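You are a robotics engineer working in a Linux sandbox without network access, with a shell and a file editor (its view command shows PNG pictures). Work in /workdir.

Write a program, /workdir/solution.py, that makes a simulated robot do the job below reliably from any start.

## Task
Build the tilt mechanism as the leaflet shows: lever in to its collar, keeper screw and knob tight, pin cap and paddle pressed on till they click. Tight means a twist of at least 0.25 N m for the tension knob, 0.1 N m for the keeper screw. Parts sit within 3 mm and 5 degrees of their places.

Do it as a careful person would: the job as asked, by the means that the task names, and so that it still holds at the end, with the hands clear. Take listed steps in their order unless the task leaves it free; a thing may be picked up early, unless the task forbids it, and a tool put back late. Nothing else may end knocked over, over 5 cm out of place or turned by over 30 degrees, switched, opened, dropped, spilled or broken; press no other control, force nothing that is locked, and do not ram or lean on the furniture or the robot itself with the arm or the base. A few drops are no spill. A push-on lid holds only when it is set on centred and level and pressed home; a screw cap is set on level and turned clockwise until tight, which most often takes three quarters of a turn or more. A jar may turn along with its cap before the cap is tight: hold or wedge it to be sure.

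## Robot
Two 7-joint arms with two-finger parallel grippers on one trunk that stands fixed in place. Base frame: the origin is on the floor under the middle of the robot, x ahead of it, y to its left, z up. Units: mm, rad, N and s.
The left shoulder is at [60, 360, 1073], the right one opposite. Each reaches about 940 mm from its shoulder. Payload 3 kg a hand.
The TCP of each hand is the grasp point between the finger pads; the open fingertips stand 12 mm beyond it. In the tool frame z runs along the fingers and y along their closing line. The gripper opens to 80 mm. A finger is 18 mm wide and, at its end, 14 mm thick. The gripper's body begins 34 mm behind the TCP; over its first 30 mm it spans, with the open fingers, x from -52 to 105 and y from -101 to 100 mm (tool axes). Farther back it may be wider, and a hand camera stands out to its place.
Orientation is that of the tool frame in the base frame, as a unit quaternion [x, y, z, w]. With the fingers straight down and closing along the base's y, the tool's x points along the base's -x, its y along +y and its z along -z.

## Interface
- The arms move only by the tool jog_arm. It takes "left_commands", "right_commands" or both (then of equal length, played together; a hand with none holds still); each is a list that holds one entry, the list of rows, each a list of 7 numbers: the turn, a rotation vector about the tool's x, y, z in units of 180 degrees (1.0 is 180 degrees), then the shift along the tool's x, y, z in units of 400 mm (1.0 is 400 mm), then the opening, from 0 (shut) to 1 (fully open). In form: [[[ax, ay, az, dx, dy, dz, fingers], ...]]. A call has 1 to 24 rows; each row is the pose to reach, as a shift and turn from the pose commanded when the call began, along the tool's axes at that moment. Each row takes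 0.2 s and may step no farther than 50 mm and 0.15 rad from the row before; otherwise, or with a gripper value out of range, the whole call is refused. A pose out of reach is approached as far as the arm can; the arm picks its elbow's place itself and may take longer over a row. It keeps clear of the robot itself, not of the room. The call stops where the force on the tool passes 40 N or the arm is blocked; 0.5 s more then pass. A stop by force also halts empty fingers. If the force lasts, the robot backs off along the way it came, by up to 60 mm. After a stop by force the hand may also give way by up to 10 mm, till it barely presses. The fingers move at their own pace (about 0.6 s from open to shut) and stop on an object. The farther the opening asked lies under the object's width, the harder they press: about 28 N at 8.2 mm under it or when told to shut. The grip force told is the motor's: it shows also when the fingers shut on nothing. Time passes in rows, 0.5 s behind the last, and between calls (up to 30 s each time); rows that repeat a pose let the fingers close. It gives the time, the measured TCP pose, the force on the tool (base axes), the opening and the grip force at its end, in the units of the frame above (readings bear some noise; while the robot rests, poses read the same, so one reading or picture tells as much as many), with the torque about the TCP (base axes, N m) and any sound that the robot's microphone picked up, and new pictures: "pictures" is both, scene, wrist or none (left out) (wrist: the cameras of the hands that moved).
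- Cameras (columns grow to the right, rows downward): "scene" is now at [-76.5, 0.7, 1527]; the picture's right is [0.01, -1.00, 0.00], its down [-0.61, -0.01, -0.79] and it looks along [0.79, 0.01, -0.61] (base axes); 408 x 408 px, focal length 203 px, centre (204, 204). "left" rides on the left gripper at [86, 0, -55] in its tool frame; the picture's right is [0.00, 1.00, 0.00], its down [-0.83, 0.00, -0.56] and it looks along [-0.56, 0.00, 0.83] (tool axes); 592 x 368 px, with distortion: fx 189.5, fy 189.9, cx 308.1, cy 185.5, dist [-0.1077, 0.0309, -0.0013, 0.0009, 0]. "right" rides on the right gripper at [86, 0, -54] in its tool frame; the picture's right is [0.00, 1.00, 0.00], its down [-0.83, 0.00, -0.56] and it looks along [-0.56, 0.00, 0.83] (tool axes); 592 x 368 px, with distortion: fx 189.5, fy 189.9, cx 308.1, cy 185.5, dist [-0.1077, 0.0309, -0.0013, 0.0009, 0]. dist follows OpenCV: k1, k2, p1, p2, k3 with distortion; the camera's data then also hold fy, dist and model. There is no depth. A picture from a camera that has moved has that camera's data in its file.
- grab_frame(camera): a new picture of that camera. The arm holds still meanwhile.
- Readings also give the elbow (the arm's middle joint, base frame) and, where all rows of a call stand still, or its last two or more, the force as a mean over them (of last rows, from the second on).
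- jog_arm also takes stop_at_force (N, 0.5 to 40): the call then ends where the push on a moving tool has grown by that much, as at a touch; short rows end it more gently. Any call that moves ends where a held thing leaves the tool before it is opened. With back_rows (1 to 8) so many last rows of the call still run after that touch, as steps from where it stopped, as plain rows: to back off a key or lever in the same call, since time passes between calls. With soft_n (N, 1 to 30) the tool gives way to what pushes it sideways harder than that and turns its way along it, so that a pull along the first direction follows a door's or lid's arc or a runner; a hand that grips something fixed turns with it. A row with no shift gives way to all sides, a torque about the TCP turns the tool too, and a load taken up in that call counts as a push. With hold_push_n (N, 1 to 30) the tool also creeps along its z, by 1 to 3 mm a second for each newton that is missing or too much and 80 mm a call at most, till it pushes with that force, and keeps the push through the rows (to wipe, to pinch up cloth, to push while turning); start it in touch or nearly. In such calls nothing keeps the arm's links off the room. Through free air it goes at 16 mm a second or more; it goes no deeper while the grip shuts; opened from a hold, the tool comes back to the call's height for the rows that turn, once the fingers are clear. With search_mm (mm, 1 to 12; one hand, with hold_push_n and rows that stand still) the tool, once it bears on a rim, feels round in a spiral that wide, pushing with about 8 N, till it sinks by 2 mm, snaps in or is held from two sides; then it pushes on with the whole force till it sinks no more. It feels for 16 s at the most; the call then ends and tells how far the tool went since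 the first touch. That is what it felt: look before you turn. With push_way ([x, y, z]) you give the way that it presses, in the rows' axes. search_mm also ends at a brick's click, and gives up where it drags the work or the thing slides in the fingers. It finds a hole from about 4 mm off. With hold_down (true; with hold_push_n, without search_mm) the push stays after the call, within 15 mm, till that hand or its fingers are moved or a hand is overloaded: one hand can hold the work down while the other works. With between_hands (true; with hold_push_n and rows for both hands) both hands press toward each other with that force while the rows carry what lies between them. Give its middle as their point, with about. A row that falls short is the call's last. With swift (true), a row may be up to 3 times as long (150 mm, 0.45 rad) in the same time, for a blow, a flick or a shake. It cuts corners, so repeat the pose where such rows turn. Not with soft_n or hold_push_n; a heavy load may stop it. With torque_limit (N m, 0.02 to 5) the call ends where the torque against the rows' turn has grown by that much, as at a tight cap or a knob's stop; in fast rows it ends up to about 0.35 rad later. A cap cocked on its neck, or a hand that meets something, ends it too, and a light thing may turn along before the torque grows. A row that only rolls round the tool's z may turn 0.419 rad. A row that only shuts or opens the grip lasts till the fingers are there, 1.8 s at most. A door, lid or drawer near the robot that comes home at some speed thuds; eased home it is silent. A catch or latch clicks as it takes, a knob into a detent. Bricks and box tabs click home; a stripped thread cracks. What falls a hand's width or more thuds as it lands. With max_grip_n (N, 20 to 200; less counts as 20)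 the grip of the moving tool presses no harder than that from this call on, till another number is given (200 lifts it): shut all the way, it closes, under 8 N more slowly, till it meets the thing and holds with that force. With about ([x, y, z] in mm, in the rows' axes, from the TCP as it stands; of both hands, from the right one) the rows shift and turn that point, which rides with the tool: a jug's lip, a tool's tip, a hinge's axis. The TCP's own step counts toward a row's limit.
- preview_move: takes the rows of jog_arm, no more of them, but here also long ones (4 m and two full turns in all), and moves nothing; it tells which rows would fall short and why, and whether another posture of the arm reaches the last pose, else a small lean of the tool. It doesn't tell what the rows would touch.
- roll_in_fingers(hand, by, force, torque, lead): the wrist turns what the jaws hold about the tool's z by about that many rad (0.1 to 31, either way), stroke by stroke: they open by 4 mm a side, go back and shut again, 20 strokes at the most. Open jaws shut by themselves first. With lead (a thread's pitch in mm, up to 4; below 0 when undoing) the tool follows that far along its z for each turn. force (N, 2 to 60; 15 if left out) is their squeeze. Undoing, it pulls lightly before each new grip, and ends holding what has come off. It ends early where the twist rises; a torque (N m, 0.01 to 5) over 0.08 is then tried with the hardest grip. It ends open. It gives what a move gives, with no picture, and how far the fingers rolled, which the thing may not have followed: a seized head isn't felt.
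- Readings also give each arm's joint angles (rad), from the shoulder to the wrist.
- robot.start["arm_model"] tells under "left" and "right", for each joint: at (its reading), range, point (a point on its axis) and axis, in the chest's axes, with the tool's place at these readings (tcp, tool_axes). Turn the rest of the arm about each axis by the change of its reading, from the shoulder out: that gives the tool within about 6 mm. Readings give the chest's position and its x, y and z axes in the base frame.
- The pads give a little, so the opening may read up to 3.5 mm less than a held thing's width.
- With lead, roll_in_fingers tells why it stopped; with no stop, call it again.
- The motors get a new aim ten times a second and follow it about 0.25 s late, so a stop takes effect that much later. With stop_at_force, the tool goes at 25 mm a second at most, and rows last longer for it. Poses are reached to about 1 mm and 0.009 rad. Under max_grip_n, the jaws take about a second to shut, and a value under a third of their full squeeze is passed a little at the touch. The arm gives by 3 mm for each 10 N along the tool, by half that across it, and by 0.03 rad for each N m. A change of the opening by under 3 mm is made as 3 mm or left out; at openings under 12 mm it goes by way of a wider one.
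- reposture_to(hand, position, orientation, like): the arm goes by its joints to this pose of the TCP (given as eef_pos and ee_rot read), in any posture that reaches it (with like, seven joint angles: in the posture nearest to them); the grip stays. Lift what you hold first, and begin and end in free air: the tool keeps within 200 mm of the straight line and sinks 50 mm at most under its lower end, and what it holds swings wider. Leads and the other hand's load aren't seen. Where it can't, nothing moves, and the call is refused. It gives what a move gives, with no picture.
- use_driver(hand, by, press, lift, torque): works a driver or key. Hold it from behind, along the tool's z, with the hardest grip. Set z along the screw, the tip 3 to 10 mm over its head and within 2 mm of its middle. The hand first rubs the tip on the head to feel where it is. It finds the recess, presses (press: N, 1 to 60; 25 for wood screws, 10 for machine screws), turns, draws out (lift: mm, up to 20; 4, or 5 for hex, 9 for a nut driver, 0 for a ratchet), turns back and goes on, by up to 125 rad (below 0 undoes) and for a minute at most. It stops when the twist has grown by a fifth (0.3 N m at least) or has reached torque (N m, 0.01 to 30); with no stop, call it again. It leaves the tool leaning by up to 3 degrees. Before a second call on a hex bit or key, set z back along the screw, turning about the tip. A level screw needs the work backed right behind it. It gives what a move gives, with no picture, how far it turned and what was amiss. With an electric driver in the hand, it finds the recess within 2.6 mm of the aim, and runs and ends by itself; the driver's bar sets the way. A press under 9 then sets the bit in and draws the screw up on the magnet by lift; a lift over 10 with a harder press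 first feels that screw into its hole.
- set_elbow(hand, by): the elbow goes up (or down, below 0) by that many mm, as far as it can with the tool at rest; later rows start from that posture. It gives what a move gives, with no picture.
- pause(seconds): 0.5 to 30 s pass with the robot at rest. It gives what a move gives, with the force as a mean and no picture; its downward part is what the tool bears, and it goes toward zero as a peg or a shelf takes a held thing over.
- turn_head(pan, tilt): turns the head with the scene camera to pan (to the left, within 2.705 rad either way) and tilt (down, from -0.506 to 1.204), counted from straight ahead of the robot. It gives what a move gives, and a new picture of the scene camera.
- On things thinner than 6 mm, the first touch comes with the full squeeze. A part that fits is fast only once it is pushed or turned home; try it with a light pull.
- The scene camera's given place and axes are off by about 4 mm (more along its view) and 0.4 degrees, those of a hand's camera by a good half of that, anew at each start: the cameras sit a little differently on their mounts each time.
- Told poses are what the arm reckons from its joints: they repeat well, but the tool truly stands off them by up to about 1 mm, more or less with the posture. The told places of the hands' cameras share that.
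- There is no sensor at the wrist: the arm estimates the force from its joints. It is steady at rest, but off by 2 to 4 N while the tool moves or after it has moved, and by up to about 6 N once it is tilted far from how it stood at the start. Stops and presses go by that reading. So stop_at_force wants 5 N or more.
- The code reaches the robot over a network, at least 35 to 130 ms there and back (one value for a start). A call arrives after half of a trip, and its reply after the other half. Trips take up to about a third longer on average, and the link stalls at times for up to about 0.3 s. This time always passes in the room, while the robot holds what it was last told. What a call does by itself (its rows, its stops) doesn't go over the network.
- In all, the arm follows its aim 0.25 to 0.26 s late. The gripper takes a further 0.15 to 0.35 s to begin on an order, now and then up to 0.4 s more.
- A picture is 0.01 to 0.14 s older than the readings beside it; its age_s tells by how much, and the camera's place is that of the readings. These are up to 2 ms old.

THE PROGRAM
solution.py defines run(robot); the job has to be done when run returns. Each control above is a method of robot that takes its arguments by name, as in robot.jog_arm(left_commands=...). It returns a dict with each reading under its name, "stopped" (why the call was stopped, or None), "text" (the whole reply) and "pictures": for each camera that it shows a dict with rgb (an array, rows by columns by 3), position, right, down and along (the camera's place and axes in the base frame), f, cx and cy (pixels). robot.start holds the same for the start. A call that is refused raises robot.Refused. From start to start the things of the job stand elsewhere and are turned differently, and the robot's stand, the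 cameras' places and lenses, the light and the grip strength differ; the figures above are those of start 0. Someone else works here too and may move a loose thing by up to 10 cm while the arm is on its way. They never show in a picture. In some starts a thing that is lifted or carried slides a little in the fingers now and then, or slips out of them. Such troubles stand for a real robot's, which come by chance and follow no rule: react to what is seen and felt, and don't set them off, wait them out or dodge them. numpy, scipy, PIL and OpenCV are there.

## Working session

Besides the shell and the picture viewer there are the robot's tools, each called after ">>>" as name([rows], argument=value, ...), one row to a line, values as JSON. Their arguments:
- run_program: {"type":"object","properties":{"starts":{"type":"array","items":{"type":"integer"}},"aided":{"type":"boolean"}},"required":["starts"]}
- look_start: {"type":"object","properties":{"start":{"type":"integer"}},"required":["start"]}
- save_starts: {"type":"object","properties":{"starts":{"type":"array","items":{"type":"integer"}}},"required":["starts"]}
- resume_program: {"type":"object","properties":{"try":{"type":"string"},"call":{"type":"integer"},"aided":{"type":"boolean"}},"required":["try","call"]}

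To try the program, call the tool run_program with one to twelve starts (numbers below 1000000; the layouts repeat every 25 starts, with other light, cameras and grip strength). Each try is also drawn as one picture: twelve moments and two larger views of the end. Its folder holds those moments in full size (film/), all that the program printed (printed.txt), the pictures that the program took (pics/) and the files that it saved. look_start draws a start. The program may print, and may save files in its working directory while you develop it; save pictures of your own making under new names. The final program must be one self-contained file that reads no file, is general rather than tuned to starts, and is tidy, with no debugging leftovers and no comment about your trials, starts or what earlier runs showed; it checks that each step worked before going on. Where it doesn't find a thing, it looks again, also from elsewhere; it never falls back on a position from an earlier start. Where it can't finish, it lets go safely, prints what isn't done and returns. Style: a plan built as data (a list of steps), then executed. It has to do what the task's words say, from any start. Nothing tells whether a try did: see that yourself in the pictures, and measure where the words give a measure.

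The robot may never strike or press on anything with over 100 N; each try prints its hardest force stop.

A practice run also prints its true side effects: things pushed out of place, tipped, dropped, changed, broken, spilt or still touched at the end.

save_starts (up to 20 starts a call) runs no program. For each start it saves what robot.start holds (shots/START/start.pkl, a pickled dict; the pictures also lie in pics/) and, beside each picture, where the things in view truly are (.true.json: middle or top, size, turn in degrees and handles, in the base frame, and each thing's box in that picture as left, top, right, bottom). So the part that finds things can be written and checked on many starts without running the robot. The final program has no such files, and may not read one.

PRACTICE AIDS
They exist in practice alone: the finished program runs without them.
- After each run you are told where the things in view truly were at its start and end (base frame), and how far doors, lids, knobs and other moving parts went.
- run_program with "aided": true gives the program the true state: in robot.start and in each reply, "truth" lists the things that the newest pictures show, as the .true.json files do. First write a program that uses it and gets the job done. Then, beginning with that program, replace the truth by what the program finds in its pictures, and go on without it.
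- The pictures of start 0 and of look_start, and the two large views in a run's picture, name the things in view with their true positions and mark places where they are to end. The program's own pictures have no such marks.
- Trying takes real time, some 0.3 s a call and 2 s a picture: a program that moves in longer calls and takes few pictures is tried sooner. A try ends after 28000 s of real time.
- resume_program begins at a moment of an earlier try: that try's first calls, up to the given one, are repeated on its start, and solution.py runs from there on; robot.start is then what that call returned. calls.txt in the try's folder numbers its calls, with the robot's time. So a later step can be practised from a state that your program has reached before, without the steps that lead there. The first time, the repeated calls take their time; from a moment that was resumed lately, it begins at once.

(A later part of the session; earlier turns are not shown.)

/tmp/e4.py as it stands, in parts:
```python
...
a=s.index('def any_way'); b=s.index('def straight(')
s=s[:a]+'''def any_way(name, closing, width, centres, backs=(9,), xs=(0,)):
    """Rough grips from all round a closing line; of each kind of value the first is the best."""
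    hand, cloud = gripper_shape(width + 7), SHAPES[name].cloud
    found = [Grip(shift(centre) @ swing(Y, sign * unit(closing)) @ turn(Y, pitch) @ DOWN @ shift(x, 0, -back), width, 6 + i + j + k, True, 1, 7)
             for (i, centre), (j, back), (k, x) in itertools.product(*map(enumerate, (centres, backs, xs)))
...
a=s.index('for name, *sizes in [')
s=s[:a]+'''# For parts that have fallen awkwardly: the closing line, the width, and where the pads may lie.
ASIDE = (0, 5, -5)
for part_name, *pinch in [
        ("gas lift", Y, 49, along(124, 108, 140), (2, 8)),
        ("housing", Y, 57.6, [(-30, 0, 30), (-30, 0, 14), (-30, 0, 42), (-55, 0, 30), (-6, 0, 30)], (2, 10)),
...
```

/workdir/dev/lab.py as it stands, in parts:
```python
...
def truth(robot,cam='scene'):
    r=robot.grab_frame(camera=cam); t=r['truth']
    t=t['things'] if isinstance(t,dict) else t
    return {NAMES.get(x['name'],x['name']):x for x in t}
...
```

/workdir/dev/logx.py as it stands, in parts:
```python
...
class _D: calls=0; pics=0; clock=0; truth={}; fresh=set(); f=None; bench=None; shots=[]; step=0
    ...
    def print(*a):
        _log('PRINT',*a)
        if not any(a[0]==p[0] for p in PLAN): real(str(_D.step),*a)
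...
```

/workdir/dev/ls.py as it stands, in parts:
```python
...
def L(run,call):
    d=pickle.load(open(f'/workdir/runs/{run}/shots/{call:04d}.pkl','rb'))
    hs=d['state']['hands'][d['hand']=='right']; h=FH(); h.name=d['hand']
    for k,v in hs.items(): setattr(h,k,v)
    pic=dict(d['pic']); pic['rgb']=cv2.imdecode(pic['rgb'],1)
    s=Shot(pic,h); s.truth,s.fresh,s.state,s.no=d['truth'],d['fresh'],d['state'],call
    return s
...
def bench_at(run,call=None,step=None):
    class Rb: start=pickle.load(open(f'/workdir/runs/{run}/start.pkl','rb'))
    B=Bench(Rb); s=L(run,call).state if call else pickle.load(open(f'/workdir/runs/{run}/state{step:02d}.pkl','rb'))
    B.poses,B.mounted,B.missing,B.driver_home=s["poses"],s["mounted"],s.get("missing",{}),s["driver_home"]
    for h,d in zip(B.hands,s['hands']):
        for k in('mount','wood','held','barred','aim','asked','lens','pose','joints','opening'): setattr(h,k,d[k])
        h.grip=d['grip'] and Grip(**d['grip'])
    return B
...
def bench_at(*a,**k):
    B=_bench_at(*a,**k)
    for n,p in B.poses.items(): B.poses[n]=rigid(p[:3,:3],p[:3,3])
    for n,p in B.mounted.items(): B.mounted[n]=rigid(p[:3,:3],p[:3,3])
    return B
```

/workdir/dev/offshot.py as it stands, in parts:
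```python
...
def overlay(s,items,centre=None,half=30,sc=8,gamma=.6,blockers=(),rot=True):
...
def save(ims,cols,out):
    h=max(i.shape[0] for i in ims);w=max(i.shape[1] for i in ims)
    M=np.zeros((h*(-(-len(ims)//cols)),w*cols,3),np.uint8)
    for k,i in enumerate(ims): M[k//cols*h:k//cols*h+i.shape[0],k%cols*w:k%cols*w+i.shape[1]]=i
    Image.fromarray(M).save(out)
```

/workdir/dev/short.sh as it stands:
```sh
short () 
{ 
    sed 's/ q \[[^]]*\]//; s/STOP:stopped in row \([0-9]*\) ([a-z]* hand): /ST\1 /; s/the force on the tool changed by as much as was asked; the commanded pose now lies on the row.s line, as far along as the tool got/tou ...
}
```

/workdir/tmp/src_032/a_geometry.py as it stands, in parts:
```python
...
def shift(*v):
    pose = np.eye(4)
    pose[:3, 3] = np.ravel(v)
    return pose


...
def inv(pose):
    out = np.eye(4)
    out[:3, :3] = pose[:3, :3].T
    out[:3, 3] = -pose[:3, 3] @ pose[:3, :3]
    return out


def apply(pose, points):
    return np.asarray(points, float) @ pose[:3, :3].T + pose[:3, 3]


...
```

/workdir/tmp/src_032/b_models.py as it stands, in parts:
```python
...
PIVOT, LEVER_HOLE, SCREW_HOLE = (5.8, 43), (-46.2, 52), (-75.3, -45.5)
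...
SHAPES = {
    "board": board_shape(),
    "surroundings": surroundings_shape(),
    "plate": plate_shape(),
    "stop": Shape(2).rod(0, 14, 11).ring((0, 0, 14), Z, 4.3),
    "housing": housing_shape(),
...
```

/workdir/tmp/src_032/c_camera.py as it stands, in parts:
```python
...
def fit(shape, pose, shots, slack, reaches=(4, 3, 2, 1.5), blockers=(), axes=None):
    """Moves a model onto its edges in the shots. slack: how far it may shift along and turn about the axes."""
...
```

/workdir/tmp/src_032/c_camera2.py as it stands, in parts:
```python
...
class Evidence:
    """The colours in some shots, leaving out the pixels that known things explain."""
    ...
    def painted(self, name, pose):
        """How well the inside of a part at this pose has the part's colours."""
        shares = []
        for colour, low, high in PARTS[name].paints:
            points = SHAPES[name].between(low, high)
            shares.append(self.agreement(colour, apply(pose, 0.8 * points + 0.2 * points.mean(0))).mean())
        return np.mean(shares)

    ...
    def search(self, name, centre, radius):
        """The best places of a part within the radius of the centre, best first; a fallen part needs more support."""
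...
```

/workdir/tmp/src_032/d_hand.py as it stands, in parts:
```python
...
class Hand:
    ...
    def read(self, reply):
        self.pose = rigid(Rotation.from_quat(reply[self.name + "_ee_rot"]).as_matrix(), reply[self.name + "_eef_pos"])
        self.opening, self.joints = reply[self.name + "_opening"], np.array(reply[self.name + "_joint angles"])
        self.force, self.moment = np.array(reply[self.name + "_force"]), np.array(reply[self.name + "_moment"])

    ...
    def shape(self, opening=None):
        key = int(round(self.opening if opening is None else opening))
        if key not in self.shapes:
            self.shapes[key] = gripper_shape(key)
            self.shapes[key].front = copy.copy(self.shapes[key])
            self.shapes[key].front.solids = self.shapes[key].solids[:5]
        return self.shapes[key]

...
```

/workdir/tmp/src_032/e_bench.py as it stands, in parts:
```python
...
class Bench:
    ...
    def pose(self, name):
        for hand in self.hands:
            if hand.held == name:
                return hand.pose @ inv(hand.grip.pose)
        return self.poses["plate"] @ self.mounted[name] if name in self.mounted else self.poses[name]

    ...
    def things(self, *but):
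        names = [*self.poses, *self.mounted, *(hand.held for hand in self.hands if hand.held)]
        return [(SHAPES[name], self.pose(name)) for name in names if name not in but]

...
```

View /workdir/tmp/a.png

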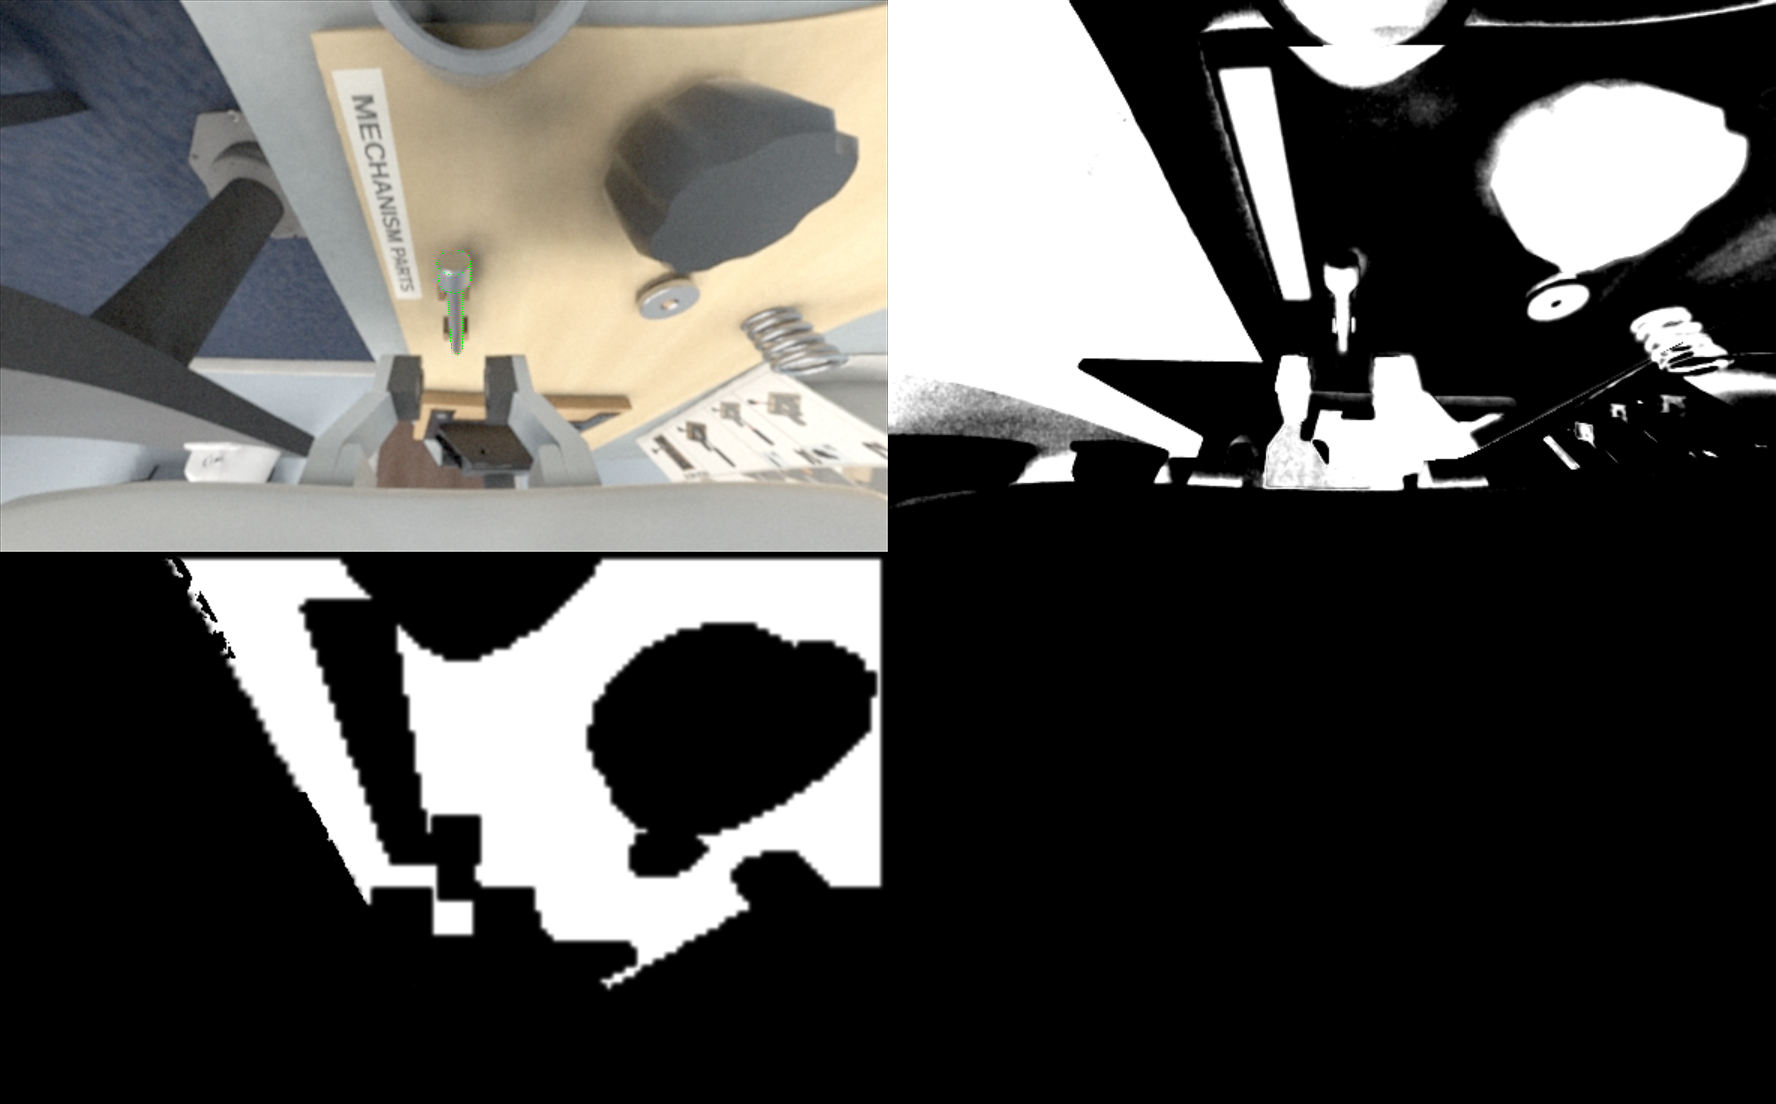

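```bash
cd /workdir && . dev/short.sh; grep -n "PICK stop" -A14 runs/032_start12/log.txt | grep -v "PRINT\|====" | short 230 | head -50
```

```text
51:  26   54.3   PICK stop left grip 30 w 22 lean 15 cost 9.0 to [820.2, 439.0, 749.0]
52-  27   64.1 l {left: 3} p [645.9, 166.6, 813.0] z [-0.0, 0.0, -1.0] F [0.8, 0.8, 2.9] op 28.7   bring_plate>clear_ground>set_aside>fetch>pick>pick>travel>fingers
53-  28   66.0 l {left: 6} p [639.8, 157.1, 814.8] z [0.23, 0.13, -0.96] F [1.2, 2.0, 0.6] op 28.7   bring_plate>clear_ground>set_aside>fetch>pick>pick>travel>follow
54-  29   66.0 l LOOK bring_plate>clear_ground>set_aside>fetch>pick>pick
55-  29   66.0   FIT refit stop shots [29] sup 0.64 n 73 moved [-0.2, 0.0, -0.0] turned [-0.0, 0.0, -0.0] err[-0.4, -0.6, -0.0] tilt 0
56-  30   68.7 l {left: 10, saf: 6} p [639.3, 157.3, 772.7] z [0.23, 0.13, -0.97] F [-0.3, 1.1, 2.8] op 28.7   bring_plate>clear_ground>set_aside>fetch>pick>pick>feel
57-  31   70.3 l {left: 5, saf: 6} p [639.4, 157.3, 764.8] z [0.23, 0.13, -0.97] F [1.1, 1.4, 0.8] op 28.7   bring_plate>clear_ground>set_aside>fetch>pick>pick>feel
58-  32   72.1 l {left: 3} p [639.3, 157.3, 764.8] z [0.23, 0.13, -0.97] F [1.1, 1.3, 0.8] op 18.5   bring_plate>clear_ground>set_aside>fetch>pick>pick>fingers
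59-  33   73.7 l {left: 5} p [638.7, 157.6, 789.4] z [0.23, 0.13, -0.97] F [1.9, -0.3, 0.6] op 18.5   bring_plate>clear_ground>set_aside>fetch>pick>pick
60-  34   75.5 l {left: 1, saf: np.float64(12.410460917572692)} p [639.1, 157.8, 806.3] z [0.23, 0.13, -0.97] F [2.0, 0.4, -0.7] op 18.5   bring_plate>clear_ground>set_aside>set_down>approach>travel>follow
61-  35   79.5 l {left: 17} p [817.7, 438.1, 855.4] z [0.24, 0.1, -0.97] F [0.5, 1.4, 0.0] op 18.5   bring_plate>clear_ground>set_aside>set_down>approach>travel>follow
62-  36   82.9 l {left: 4, saf: np.float64(12.040624812312295)} p [817.8, 438.5, 784.0] z [0.24, 0.1, -0.97] F [-0.1, -0.2, 2.4] op 18.5   bring_plate>clear_ground>set_aside>set_down>approach>travel>follow
63-  37   82.9 l LOOK bring_plate>clear_ground>set_aside>set_down
64-  37   82.9   FIT check_load stop shots [37] sup 0.35 n 39 moved [0.3, 0.1, 0.2] turned [-0.0, 0.0, 0.0] err[-0.5, -0.5, -0.6] tilt 0
65-  37   82.9   FIT check_load stop shots [37] sup 0.07 n 43 moved [0.1, 0.1, 0.1] turned [0.0, -0.0, -0.0] err[-0.6, -0.5, -3.7] tilt 0
--
135:  83  176.9   PICK stop left grip 0 w 22 lean 0 cost 1.3 to [669.1, 107.2, 770.1]
136-  84  179.4 l {left: 3} p [829.3, 443.0, 813.0] z [-0.0, 0.0, -1.0] F [2.0, 1.1, 3.0] op 34.1   fetch>pick>pick>travel>fingers
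137-  85  180.5 l {left: 2, saf: np.float64(13.638730755495907)} p [823.5, 439.8, 814.2] z [-0.0, -0.0, -1.0] F [1.9, 2.0, 1.4] op 34.1   fetch>pick>pick>travel>follow
138-  86  181.4 l {left: 1} p [820.8, 438.8, 814.1] z [-0.0, -0.0, -1.0] F [1.6, 1.6, 2.9] op 34.1   fetch>pick>pick>travel>follow
139-  87  181.4 l LOOK fetch>pick>pick
140-  87  181.4   FIT refit stop shots [87] sup 0.76 n 73 moved [-0.6, -0.4, -0.0] turned [0.0, -0.0, 0.0] err[-0.4, -1.4, -0.0] tilt 0
141-  88  184.2 l {left: 10, saf: 6} p [820.3, 437.9, 771.9] z [-0.0, -0.0, -1.0] F [-0.3, 1.3, 1.7] op 34.1   fetch>pick>pick>feel
142-  89  185.6 l {left: 4, saf: 6} p [820.3, 437.9, 764.2] z [-0.0, -0.0, -1.0] F [1.1, 1.6, 1.8] op 34.1   fetch>pick>pick>feel
143-  90  187.7 l {left: 3} p [820.3, 437.8, 764.3] z [-0.0, -0.0, -1.0] F [1.2, 1.7, 1.8] op 19.6 ST3 the held thing left the tool; the commanded pose is now the measured one  fetch>pick>pick>fingers
144-  91  188.9 l {left: 3} p [820.3, 437.8, 764.3] z [-0.0, -0.0, -1.0] F [1.1, 1.6, 1.9] op 34.2   fetch>pick>pick>fingers
145-  92  191.4 l {left: 10, saf: 12} p [820.2, 437.7, 814.9] z [-0.0, -0.0, -1.0] F [0.2, 2.5, 1.3] op 34.2   fetch>pick>pick>feel
146-  92  191.4 TROUBLE the left hand did not get hold of the stop fetch>pick>pick
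--
162: 100  207.8   PICK stop left grip 0 w 22 lean 0 cost 1.5 to [669.2, 106.9, 770.1]
163- 101  210.1 l {left: 3} p [828.9, 441.4, 812.7] z [-0.0, 0.0, -1.0] F [1.3, 2.7, 2.9] op 33.7   fetch>pick>pick>travel>fingers
164- 102  212.9 l {left: 11, saf: np.float64(13.919092324679026)} p [820.8, 438.9, 814.4] z [-0.0, 0.0, -1.0] F [1.2, 2.4, 1.4] op 33.7   fetch>pick>pick>travel>follow
165- 103  212.9 l LOOK fetch>pick>pick
166- 103  212.9   FIT refit stop shots [103] sup 0.72 n 73 moved [-0.1, 0.2, -0.0] turned [-0.0, -0.0, -0.0] err[0.1, -0.4, -0.0] tilt 0
167- 104  215.6 l {left: 10, saf: 6} p [821.0, 438.0, 771.9] z [-0.0, 0.0, -1.0] F [1.8, 2.2, 2.8] op 33.7   fetch>pick>pick>feel
168- 105  217.0 l {left: 4, saf: 6} p [820.9, 438.1, 763.8] z [-0.0, 0.0, -1.0] F [0.1, 1.3, 3.0] op 33.7   fetch>pick>pick>feel
169- 106  218.8 l {left: 3} p [820.9, 438.1, 763.7] z [-0.0, 0.0, -1.0] F [0.2, 0.9, 3.0] op 18.3 ST3 the held thing left the tool; the commanded pose is now the measured one  fetch>pick>pick>fingers
170- 107  220.3 l {left: 3} p [820.9, 438.1, 763.6] z [-0.0, 0.0, -1.0] F [0.2, 1.0, 3.0] op 34.3   fetch>pick>pick>fingers
171- 108  222.9 l {left: 10, saf: 12} p [820.6, 438.2, 813.3] z [-0.0, 0.0, -1.0] F [0.7, 1.5, 1.0] op 34.3   fetch>pick>pick>feel
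172- 108  222.9 TROUBLE the left hand did not get hold of the stop fetch>pick>pick
--
188: 116  238.8   PICK stop left grip 0 w 22 lean 0 cost 1.6 to [669.2, 107.0, 770.1]
189- 117  240.9 l {left: 3} p [830.2, 442.7, 813.1] z [-0.0, -0.0, -1.0] F [0.7, 2.0, 3.0] op 34.1   fetch>pick>pick>travel>fingers
190- 118  242.0 l {left: 2, saf: np.float64(13.571011474108975)} p [828.9, 441.8, 812.8] z [-0.0, 0.0, -1.0] F [1.1, 0.1, 0.7] op 34.1   fetch>pick>pick>travel>follow
191- 119  244.4 l {left: 9} p [820.9, 438.1, 814.2] z [0.0, -0.0, -1.0] F [2.0, 1.3, 2.9] op 34.1   fetch>pick>pick>travel>follow
192- 120  244.4 l LOOK fetch>pick>pick
193- 120  244.4   FIT refit stop shots [120] sup 0.75 n 73 moved [-0.1, -0.5, -0.0] turned [0.0, 0.0, -0.0] err[-0.1, -1.3, -0.0] tilt 0
194- 121  247.1 l {left: 10, saf: 6} p [821.1, 438.0, 772.7] z [-0.0, -0.0, -1.0] F [0.6, 1.2, 1.2] op 34.1   fetch>pick>pick>feel
195- 122  248.7 l {left: 5, saf: 6} p [821.0, 437.9, 763.6] z [0.0, -0.0, -1.0] F [0.8, 0.2, 3.0] op 34.1   fetch>pick>pick>feel
196- 123  250.3 l {left: 3} p [820.9, 437.9, 763.6] z [0.0, -0.0, -1.0] F [0.7, 0.3, 3.1] op 20.9   fetch>pick>pick>fingers
```

```bash
cd /workdir && . dev/short.sh; grep -n "PICK lever" -A32 runs/032_start15/log.txt | grep -v "PRINT\|====" | short 200 | head -42; grep -h "SEAT housing\|SEAT pin\|SEAT knob\|SEAT stop" runs/032_start15/log.txt runs/032_start16/log.txt runs/032_start17/log.txt runs/032_start19/log.txt| short
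```

```text
504: 308  739.1   PICK lever right grip 0 w 8 lean 15 cost 0.7 to [655.3, 113.3, 801.1]
505- 309  741.1 r {right: 3} p [588.8, -208.2, 893.7] z [-0.0, 0.0, -1.0] F [-1.0, -1.3, 0.5] op 19.8   fetch>pick>pick>travel>fingers
506- 310  743.3 r {right: 4} p [595.9, -200.0, 858.9] z [0.12, 0.0, -0.99] F [-0.5, 0.2, 1.3] op 19.8   fetch>pick>pick>travel>follow
507- 311  745.7 r {right: 5, saf: np.float64(11.98498730956292)} p [604.5, -188.2, 816.1] z [0.26, -0.0, -0.97] F [0.2, -1.4, 1.7] op 19.8   fetch>pick>pick>travel>follow
508- 312  745.7 r LOOK fetch>pick>pick
509- 312  745.7   FIT refit lever shots [312] sup 0.61 n 149 moved [0.9, 0.9, -0.0] turned [0.0, -0.0, -0.6] err[0.0, 0.7, -0.3] tilt 90
510- 313  748.4 r {right: 10, saf: 6} p [616.5, -187.7, 776.6] z [0.26, -0.01, -0.97] F [0.2, -0.8, 1.9] op 19.8   fetch>pick>pick>feel
511- 314  749.8 r {right: 4, saf: 6} p [618.5, -188.1, 768.9] z [0.26, -0.01, -0.97] F [0.1, -1.2, 2.0] op 19.8   fetch>pick>pick>feel
512- 315  751.4 r {right: 3} p [617.7, -188.1, 769.1] z [0.26, -0.01, -0.97] F [-2.3, -1.5, 2.0] op 7.3   fetch>pick>pick>fingers
513- 316  753.0 r {right: 5} p [618.1, -187.4, 793.9] z [0.26, -0.01, -0.97] F [-0.5, -0.6, 1.0] op 7.3   fetch>pick>pick
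514- 317  757.8 r {right: 4, saf: np.float64(11.888200427831466)} p [616.0, -88.4, 807.9] z [0.38, -0.07, -0.92] F [0.0, -0.1, -0.1] op 7.3   approach>travel>follow
515- 318  757.8 r LOOK mount>insert>insert>take_aim
516- 318  757.8   FIT check_load lever shots [318] sup 0.54 n 93 moved [0.0, 0.2, 0.1] turned [-0.1, -0.0, 0.1] err[1.2, 1.3, -0.0] tilt 90
517- 318  757.8   FIT check_load lever shots [318] sup 0.38 n 96 moved [-0.1, -0.0, 0.1] turned [-0.0, 0.0, -0.1] err[2.2, 0.9, -2.8] tilt 90
518- 318  757.8   FIT check_load lever shots [318] sup 0.32 n 97 moved [0.0, 0.0, 0.0] turned [-0.1, -0.0, 0.2] err[3.4, 0.7, -5.7] tilt 90
519- 318  757.8   FIT check_load lever shots [318] sup 0.29 n 102 moved [0.0, 0.0, 0.0] turned [-0.1, -0.0, 0.2] err[4.6, 0.5, -8.5] tilt 90
520- 318  757.8   LOAD lever moved [-0.2, 0.3, 0.0] err[1.2, 1.3, -0.0] tilt 90
521- 318  757.8   FIT fit_plate plate shots [318] sup 0.47 n 196 moved [0.6, -0.8, -0.8] turned [-0.0, 0.0, -0.4] err[0.9, -0.2, -0.7] dyaw 0.2 tilt 0
522- 319  758.7 r {right: 1, saf: 6} p [615.5, -88.3, 807.4] z [0.38, -0.07, -0.92] F [-0.5, -0.2, 0.0] op 7.3   mount>insert>insert>feel
523- 320  761.1 r {right: 24, saf: 6} p [617.5, -75.4, 807.3] z [0.38, -0.07, -0.92] F [-0.5, -0.5, -0.7] op 7.3 ST9 touch  mount>insert>insert>feel
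524- 321  761.9 r {right: 1} p [617.4, -79.3, 807.9] z [0.38, -0.07, -0.92] F [-0.6, -0.6, -0.9] op 7.3   mount>insert>insert
525- 322  763.8 r {right: 24, saf: 9} p [618.0, -75.6, 806.5] z [0.38, -0.07, -0.92] F [-0.4, -0.4, -1.2] op 7.3 ST7 touch  mount>insert>insert>feel
526- 323  764.6 r {right: 1} p [616.9, -79.3, 806.9] z [0.38, -0.07, -0.92] F [-0.7, 0.0, -0.6] op 7.3   mount>insert>insert
527- 324  766.5 r {right: 24, saf: 9} p [619.0, -75.5, 807.1] z [0.38, -0.07, -0.92] F [-0.6, 0.6, -0.3] op 7.3 ST7 touch  mount>insert>insert>feel
528- 325  767.3 r {right: 1} p [617.9, -79.2, 807.2] z [0.38, -0.07, -0.92] F [-0.7, 0.3, 0.0] op 7.3   mount>insert>insert
529- 326  769.5 r {right: 24, saf: 9} p [617.1, -75.1, 807.1] z [0.38, -0.07, -0.92] F [-1.5, -0.8, 0.2] op 7.3 ST8 touch  mount>insert>insert>feel
530- 327  770.3 r {right: 1} p [616.0, -78.8, 807.9] z [0.38, -0.07, -0.92] F [-0.9, -0.4, 0.1] op 7.3   mount>insert>insert
531- 328  772.2 r {right: 24, saf: 9} p [618.2, -75.3, 805.9] z [0.38, -0.07, -0.92] F [-1.3, -0.6, 0.8] op 7.3 ST7 touch  mount>insert>insert>feel
532- 329  773.0 r {right: 1} p [616.6, -79.2, 805.9] z [0.38, -0.07, -0.92] F [-1.1, 0.1, 1.3] op 7.3   mount>insert>insert
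533- 330  775.1 r {right: 24, saf: 9} p [617.6, -75.1, 808.2] z [0.38, -0.07, -0.92] F [-0.7, -0.4, 0.7] op 7.3 ST8 touch  mount>insert>insert>feel
534- 331  775.9 r {right: 1} p [616.9, -79.3, 808.6] z [0.38, -0.07, -0.92] F [-0.6, -0.4, 0.8] op 7.3   mount>insert>insert
535- 332  778.0 r {right: 24, saf: 9} p [619.6, -75.2, 805.9] z [0.38, -0.07, -0.92] F [-0.8, -0.9, 0.5] op 7.3 ST8 touch  mount>insert>insert>feel
536- 333  778.8 r {right: 1} p [618.3, -79.1, 806.6] z [0.38, -0.07, -0.92] F [-0.1, 0.3, 0.3] op 7.3   mount>insert>insert
--
577: 358  821.1   PICK lever right grip 0 w 8 lean 2 cost 3.5 to [655.1, 112.7, 801.1]
578- 359  823.6 r {right: 3} p [600.8, -214.5, 893.4] z [0.0, -0.0, -1.0] F [-0.1, 0.0, 1.6] op 19.5   fetch>pick>pick>travel>fingers
579- 360  826.5 r {right: 11} p [613.0, -191.5, 848.4] z [-0.0, -0.02, -1.0] F [-1.3, 0.1, 2.0] op 19.5   fetch>pick>pick>travel>follow
580- 361  829.0 r {right: 9, saf: np.float64(12.671227094083864)} p [621.9, -172.3, 812.7] z [-0.0, -0.03, -1.0] F [-1.5, 1.3, 0.1] op 19.5   fetch>pick>pick>travel>follow
581- 362  829.0 r LOOK fetch>pick>pick
582- 362  829.0   FIT refit lever shots [362] sup 0.16 n 141 moved [-1.3, -0.7, -0.0] turned [-0.0, 0.0, -0.2] err[1.0, -0.5, -6.4] tilt 90
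583- 363  831.7 r {right: 10, saf: 6} p [621.1, -173.1, 771.1] z [-0.0, -0.03, -1.0] F [-3.2, -0.7, 1.7] op 19.5   fetch>pick>pick>feel
584- 364  833.3 r {right: 5, saf: 6} p [621.4, -173.2, 762.7] z [-0.0, -0.03, -1.0] F [-3.4, -0.1, 1.7] op 19.5   fetch>pick>pick>feel
  85  162.6   SEAT stop True true-in-plate [-20.2, -0.9, 28.0] want [-20.3, 0.0, 28.0]
 111  209.6   SEAT housing True true-in-plate [14.3, -0.3, 59.0] want [14.7, 0.0, 59.6]
 154  287.0   SEAT pin True true-in-plate [5.9, 1.1, 43.0] want [5.8, 0.8, 43.0]
 301  723.8   SEAT knob True true-in-plate [65.1, 0.4, 91.0] want [65.4, 0.0, 91.0]
  84  171.9   SEAT stop True true-in-plate [-20.4, 0.1, 28.0] want [-20.3, 0.0, 28.0]
 107  217.6   SEAT housing True true-in-plate [13.3, -0.5, 59.0] want [14.7, 0.0, 59.6]
 132  270.1   SEAT pin True true-in-plate [6.9, 1.3, 42.0] want [5.8, 0.8, 43.0]
 300  763.5   SEAT knob True true-in-plate [64.1, 0.2, 91.0] want [65.4, 0.0, 91.0]
  86  178.7   SEAT stop True true-in-plate [-19.4, 0.3, 28.0] want [-20.3, 0.0, 28.0]
 109  219.2   SEAT housing True true-in-plate [15.3, -0.1, 59.0] want [14.7, 0.0, 59.6]
 133  268.0   SEAT pin True true-in-plate [6.9, 1.3, 42.0] want [5.8, 0.8, 43.0]
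 307  738.5   SEAT knob True true-in-plate [65.1, 0.4, 91.0] want [65.4, 0.0, 91.0]
  83  161.8   SEAT stop True true-in-plate [-20.4, 0.5, 28.0] want [-20.3, 0.0, 28.0]
 106  209.0   SEAT housing True true-in-plate [14.1, 0.5, 59.0] want [14.7, 0.0, 59.6]
 130  257.8   SEAT pin True true-in-plate [5.9, 1.0, 42.0] want [5.8, 0.8, 43.0]
 309  749.0   SEAT knob True true-in-plate [64.9, 0.3, 91.0] want [65.4, 0.0, 91.0]
```

```bash
cd /workdir && export OMP_NUM_THREADS=1 && . dev/short.sh; grep "LOOK\|LOAD\|INSERTED\|CONFIRM lever" runs/032_start15/log.txt | awk '$1>=300' | grep -v "view" | short 150 | head -40; cat > /tmp/a1.py <<'E'
exec(open('dev/ls.py').read())
ims=[]
for r,c in (('032_start15',318),):
    s=L(r,c); B=bench_at(r,c)
    print(s.truth['lever'])
    p=B.pose('lever')
    ims.append(overlay(s,[(SHAPES['lever'],p),(SHAPES['plate'],B.poses['plate'])],sc=1.5,rot=False))
    ims.append(overlay(s,[(SHAPES['lever'],p),(SHAPES['plate'],B.poses['plate'])],centre=p[:3,3],half=34,sc=8,rot=False))
    ims.append(overlay(s,[],centre=p[:3,3],half=34,sc=8,rot=False))
save(ims[1:],2,'tmp/a.png')
E
python3 /tmp/a1.py
```

```text
 308  739.1   CONFIRM lever True err[-0.8, -0.3, -0.3] tilt 90 z [0.0, -1.0, 0.0]
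 312  745.7 r LOOK fetch>pick>pick
 318  757.8 r LOOK mount>insert>insert>take_aim
 318  757.8   LOAD lever moved [-0.2, 0.3, 0.0] err[1.2, 1.3, -0.0] tilt 90
 344  795.8   INSERTED lever False in seat frame [3.5, -0.2, 85.9]
 348  801.2 r LOOK resume>recover>set_down
 348  801.2   LOAD lever moved [-0.2, -0.0, -0.0] err[0.9, 2.1, -2.2] tilt 101
 358  821.1   CONFIRM lever True err[2.2, 0.2, -6.4] tilt 90 z [0.02, 1.0, -0.03]
 362  829.0 r LOOK fetch>pick>pick
 371  846.2 r LOOK mount>insert>insert>take_aim
 371  846.2   LOAD lever moved [-0.4, 0.1, -0.2] err[2.4, 0.6, -6.2] tilt 92
 397  883.2   INSERTED lever False in seat frame [1.9, 0.4, 86.0]
 401  893.0 r LOOK resume>recover>set_down
 401  893.0   LOAD lever moved [0.2, 0.0, -0.1] err[-1.2, -1.3, -9.0] tilt 82
 412  913.2   CONFIRM lever True err[2.8, -0.3, -6.4] tilt 90 z [0.03, 1.0, -0.03]
 416  920.8 r LOOK fetch>pick>pick
 423  932.4   CONFIRM lever True err[1.6, -0.8, -6.4] tilt 90 z [0.02, 1.0, -0.03]
 427  939.2 r LOOK fetch>pick>pick
 436  956.1 r LOOK mount>insert>insert>take_aim
 436  956.1   LOAD lever moved [-0.4, 0.1, -0.2] err[2.4, -0.1, -6.6] tilt 92
 462  993.8   INSERTED lever False in seat frame [2.7, -0.5, 85.6]
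 466 1003.5 r LOOK resume>recover>set_down
 466 1003.5   LOAD lever moved [0.2, 0.2, -0.2] err[-1.4, -1.1, -7.6] tilt 83
 477 1023.5   CONFIRM lever True err[1.2, -0.7, -6.4] tilt 90 z [0.01, 1.0, -0.03]
 481 1030.2 r LOOK fetch>pick>pick
 490 1047.3 r LOOK mount>insert>insert>take_aim
 490 1047.3   LOAD lever moved [-0.4, 0.1, -0.2] err[3.0, -1.3, -5.3] tilt 92
 516 1084.1   INSERTED lever False in seat frame [2.7, 0.4, 85.6]
 520 1093.6 r LOOK give_up>recover>set_down
 520 1093.6   LOAD lever moved [0.2, 0.1, -0.2] err[-0.5, -0.2, -7.3] tilt 84
{'name': 'height lever', 'centre': [620.0, -81.0, 802.0], 'size': [18.0, 18.0, 220.0], 'yaw': 164.0, 'tilt': 90, 'foot_top_z': [792.0, 813.0]}
```

View /workdir/tmp/a.png

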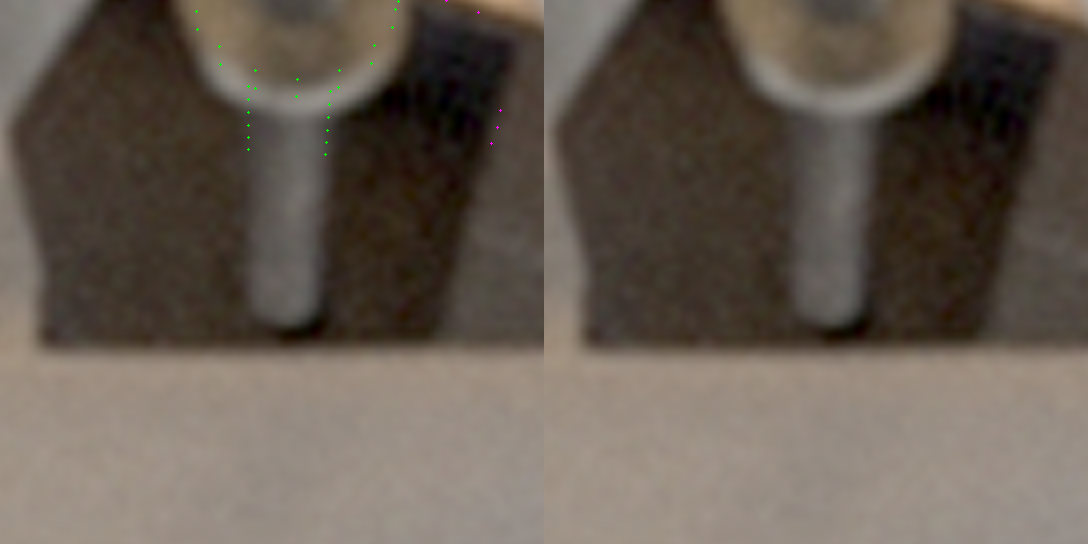

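```bash
cd /workdir && export OMP_NUM_THREADS=1 && . dev/short.sh; awk '$1>=344 && $1<=358' runs/032_start15/log.txt | grep -v "PRINT\|===\|FIT check" | short 190 ; cat > /tmp/a1.py <<'E'
exec(open('dev/ls.py').read())
ims=[]
def ov(s,items,**k):
    s.blockers=[(s.hand.shape(),shift(0,0,5000))]
    return overlay(s,items,**k)
for r in ('032_start15','032_start16','032_start17','032_start19'):
    log=open(f'runs/{r}/log.txt').read().splitlines()
    c=[int(l.split()[0]) for l in log if 'LOAD lever' in l][0]
    s=L(r,c); B=bench_at(r,c)
    p=B.pose('lever'); hole=apply(B.poses['plate'],(LEVER_HOLE[0],-33,LEVER_HOLE[1]))
    print(r,c,np.round(apply(inv(B.poses['plate']),p[:3,3]),1),np.round(inv(B.poses['plate'])[:3,:3]@s.tool[:3,2],2),np.round(inv(B.poses['plate'])[:3,:3]@s.tool[:3,0],2),[l for l in log if 'SEAT lever' in l][:1])
    ims.append(ov(s,[(SHAPES['lever'],p),(SHAPES['plate'],B.poses['plate'])],centre=p[:3,3],half=20,sc=10,rot=False))
    ims.append(overlay(s,[],centre=p[:3,3],half=20,sc=10,rot=False,gamma=.45))
save(ims[0::2]+ims[1::2],4,'tmp/a.png')
E
python3 /tmp/a1.py
```

```text
 344  795.8 r {right: 4, saf: 20} p [614.9, -87.9, 804.3] z [0.37, -0.08, -0.92] F [0.0, 0.0, 0.4] op 7.3   mount>insert>insert>feel
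 344  795.8 TROUBLE the lever does not go in mount>insert>insert
 344  795.8   INSERTED lever False in seat frame [3.5, -0.2, 85.9]
 345  798.8 r {right: 3, saf: np.float64(11.28)} p [616.7, -138.5, 812.0] z [0.32, -0.04, -0.95] F [0.6, 0.3, 0.8] op 7.3   resume>recover>set_down>approach>travel>follow
 346  799.8 r {right: 2} p [617.4, -187.8, 811.5] z [0.25, -0.0, -0.97] F [-0.2, 0.2, 0.0] op 7.3   resume>recover>set_down>approach>travel>follow
 347  801.2 r {right: 2, saf: np.float64(11.197989898732233)} p [618.0, -188.6, 788.9] z [0.25, -0.01, -0.97] F [-1.1, 0.4, 1.7] op 7.3   resume>recover>set_down>approach>travel>follow
 348  801.2 r LOOK resume>recover>set_down
 348  801.2   LOAD lever moved [-0.2, -0.0, -0.0] err[0.9, 2.1, -2.2] tilt 101
 349  804.6 r {right: 12, saf: 5} p [617.7, -188.3, 768.2] z [0.25, -0.01, -0.97] F [-1.0, 1.3, 0.7] op 7.3 ST12 touch  resume>recover>set_down>feel
 350  806.4 r {right: 3} p [617.7, -188.2, 768.2] z [0.25, -0.01, -0.97] F [-0.8, 1.0, 0.8] op 15.2   resume>recover>set_down>let_go>fingers
 351  808.7 r {right: 9, saf: 12} p [607.0, -187.8, 811.8] z [0.26, -0.01, -0.97] F [-2.4, 0.6, 0.6] op 15.2   resume>recover>set_down>let_go>feel
 352  812.9 r {right: 16} p [645.9, 62.1, 931.6] z [-0.0, -0.0, -1.0] F [-1.4, -0.5, 1.4] op 15.2   sight_plate>views>view>travel>follow
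 353  815.0 r {right: 3} p [645.8, 62.8, 931.6] z [-0.0, -0.0, -1.0] F [-0.9, -0.6, 1.4] op 79.9   sight_plate>views>view>travel>fingers
 354  815.0 r LOOK sight_plate>views>view
 354  815.0   FIT fit_plate plate shots [354] sup 0.51 n 690 moved [-0.8, 0.2, -1.8] turned [0.0, -0.0, 0.4] err[0.1, -0.0, -1.7] dyaw 0.6 tilt 0
 355  817.8 r {right: 9} p [582.2, -165.7, 893.3] z [0.0, 0.0, -1.0] F [-0.5, 0.7, 2.4] op 79.9   fetch>locate>confirm>confirm>views>view>travel>follow
 356  817.8 r LOOK fetch>locate>confirm>confirm>views>view
 357  821.1 r {right: 11} p [600.7, -214.5, 893.3] z [0.0, -0.0, -1.0] F [-0.1, 0.1, 1.5] op 79.9   fetch>locate>confirm>confirm>views>view>travel>follow
 358  821.1 r LOOK fetch>locate>confirm>confirm>views>view
 358  821.1   EXAM lever sup 0.40 n 323 err[0.1, 0.2, -0.6] tilt 90
 358  821.1   SEARCH lever 0.65 err[2.2, 0.2, -6.4] tilt 90 | 0.56 err[2.2, 31.5, -6.1] tilt 90 | 0.54 err[1.8, -34.6, -6.4] tilt 90 cpu 0.4
 358  821.1   CONFIRM lever True err[2.2, 0.2, -6.4] tilt 90 z [0.02, 1.0, -0.03]
 358  821.1   PICK lever right grip 0 w 8 lean 2 cost 3.5 to [655.1, 112.7, 801.1]
032_start15 318 [-44.8 -45.1  53.1] [ 0.4  0.  -0.9] [-0. -1. -0.] []
032_start16 317 [-46.  -44.5  51.9] [ 0.4  0.  -0.9] [ 0. -1.  0.] [' 325  819.0   SEAT lever True true-in-plate [-45.9, -68.0, 50.0] want [-46.2, -69.0, 52.0]']
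032_start17 326 [-46.7 -44.1  52. ] [ 0.4  0.  -0.9] [ 0. -1. -0.] [' 334  791.8   SEAT lever True true-in-plate [-44.7, -68.8, 50.0] want [-46.2, -69.0, 52.0]']
032_start19 326 [-45.8 -44.9  51.8] [ 0.4 -0.  -0.9] [ 0. -1.  0.] [' 334  802.6   SEAT lever True true-in-plate [-44.7, -68.8, 50.0] want [-46.2, -69.0, 52.0]']
```

View /workdir/tmp/a.png

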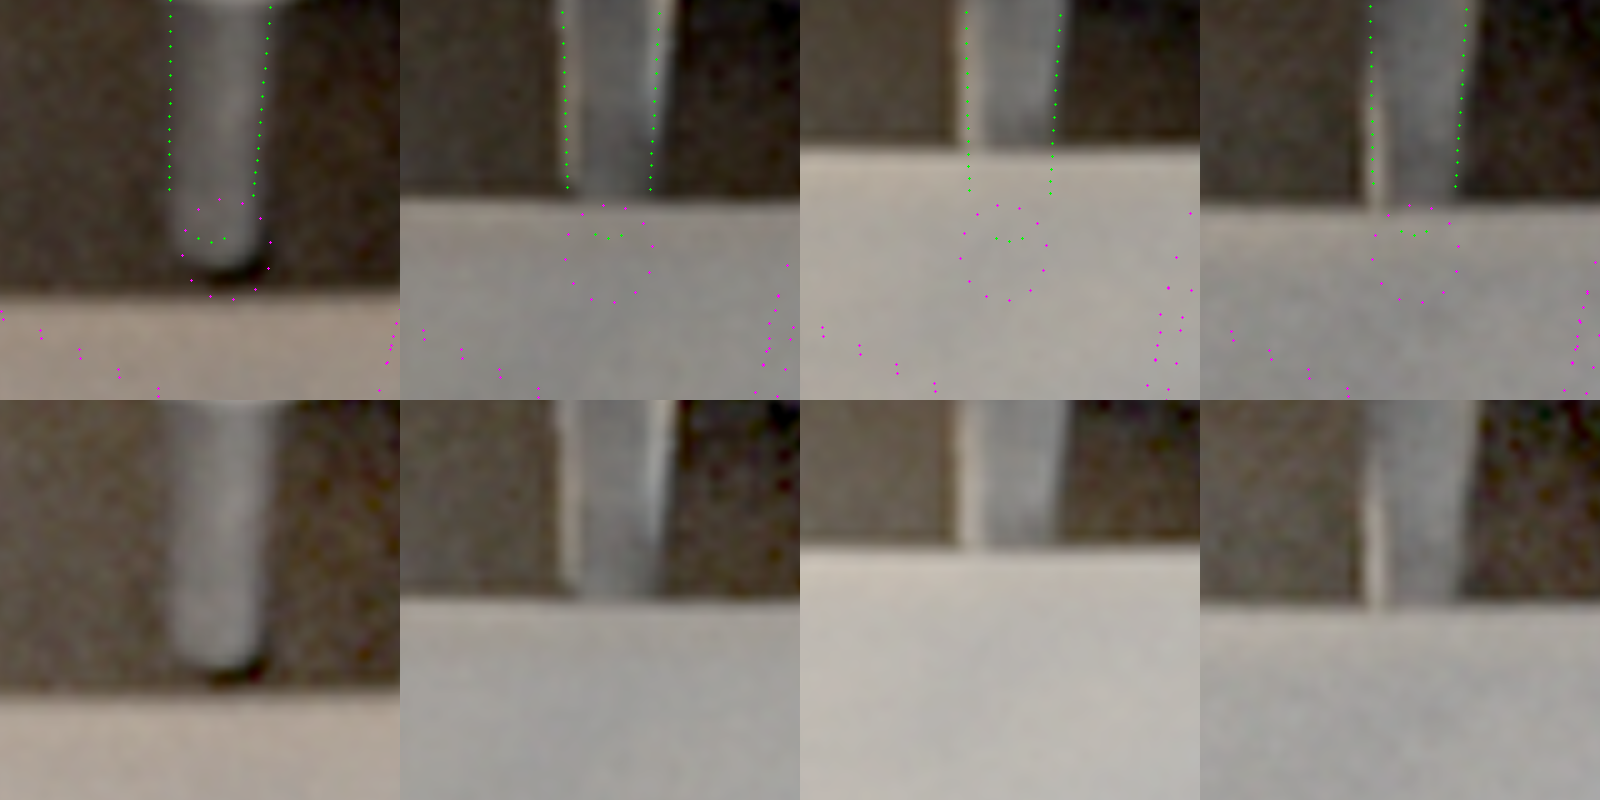

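```bash
cd /workdir && export OMP_NUM_THREADS=1 && cat > /tmp/a1.py <<'E'
exec(open('dev/ls.py').read())
r='032_start15'
S=[L(r,356),L(r,358)]; B=bench_at(r,358)
ev=Evidence(S,B.board,B.things('lever'))
p=B.missing['lever']
f=fit(SHAPES['lever'],p,S,(4,4,.5,.3,.3,8),(6,4,3,2,1.5),ev.blockers); print(f.support,f.count,ev.painted('lever',f.pose))
g=ev.search('lever',apply(p,SHAPES['lever'].middle),150)[0]; print(g.support,ev.painted('lever',g.pose))
ims=[overlay(s,[(SHAPES['lever'],f.pose),(SHAPES['lever'],g.pose)],centre=apply(p,SHAPES['lever'].middle),half=130,sc=3.2,rot=False) for s in S]
save(ims,2,'tmp/a.png')
E
python3 /tmp/a1.py
```

```text
0.4378733818452578 323 0.5329468
0.6531302450620557 0.5911516
```

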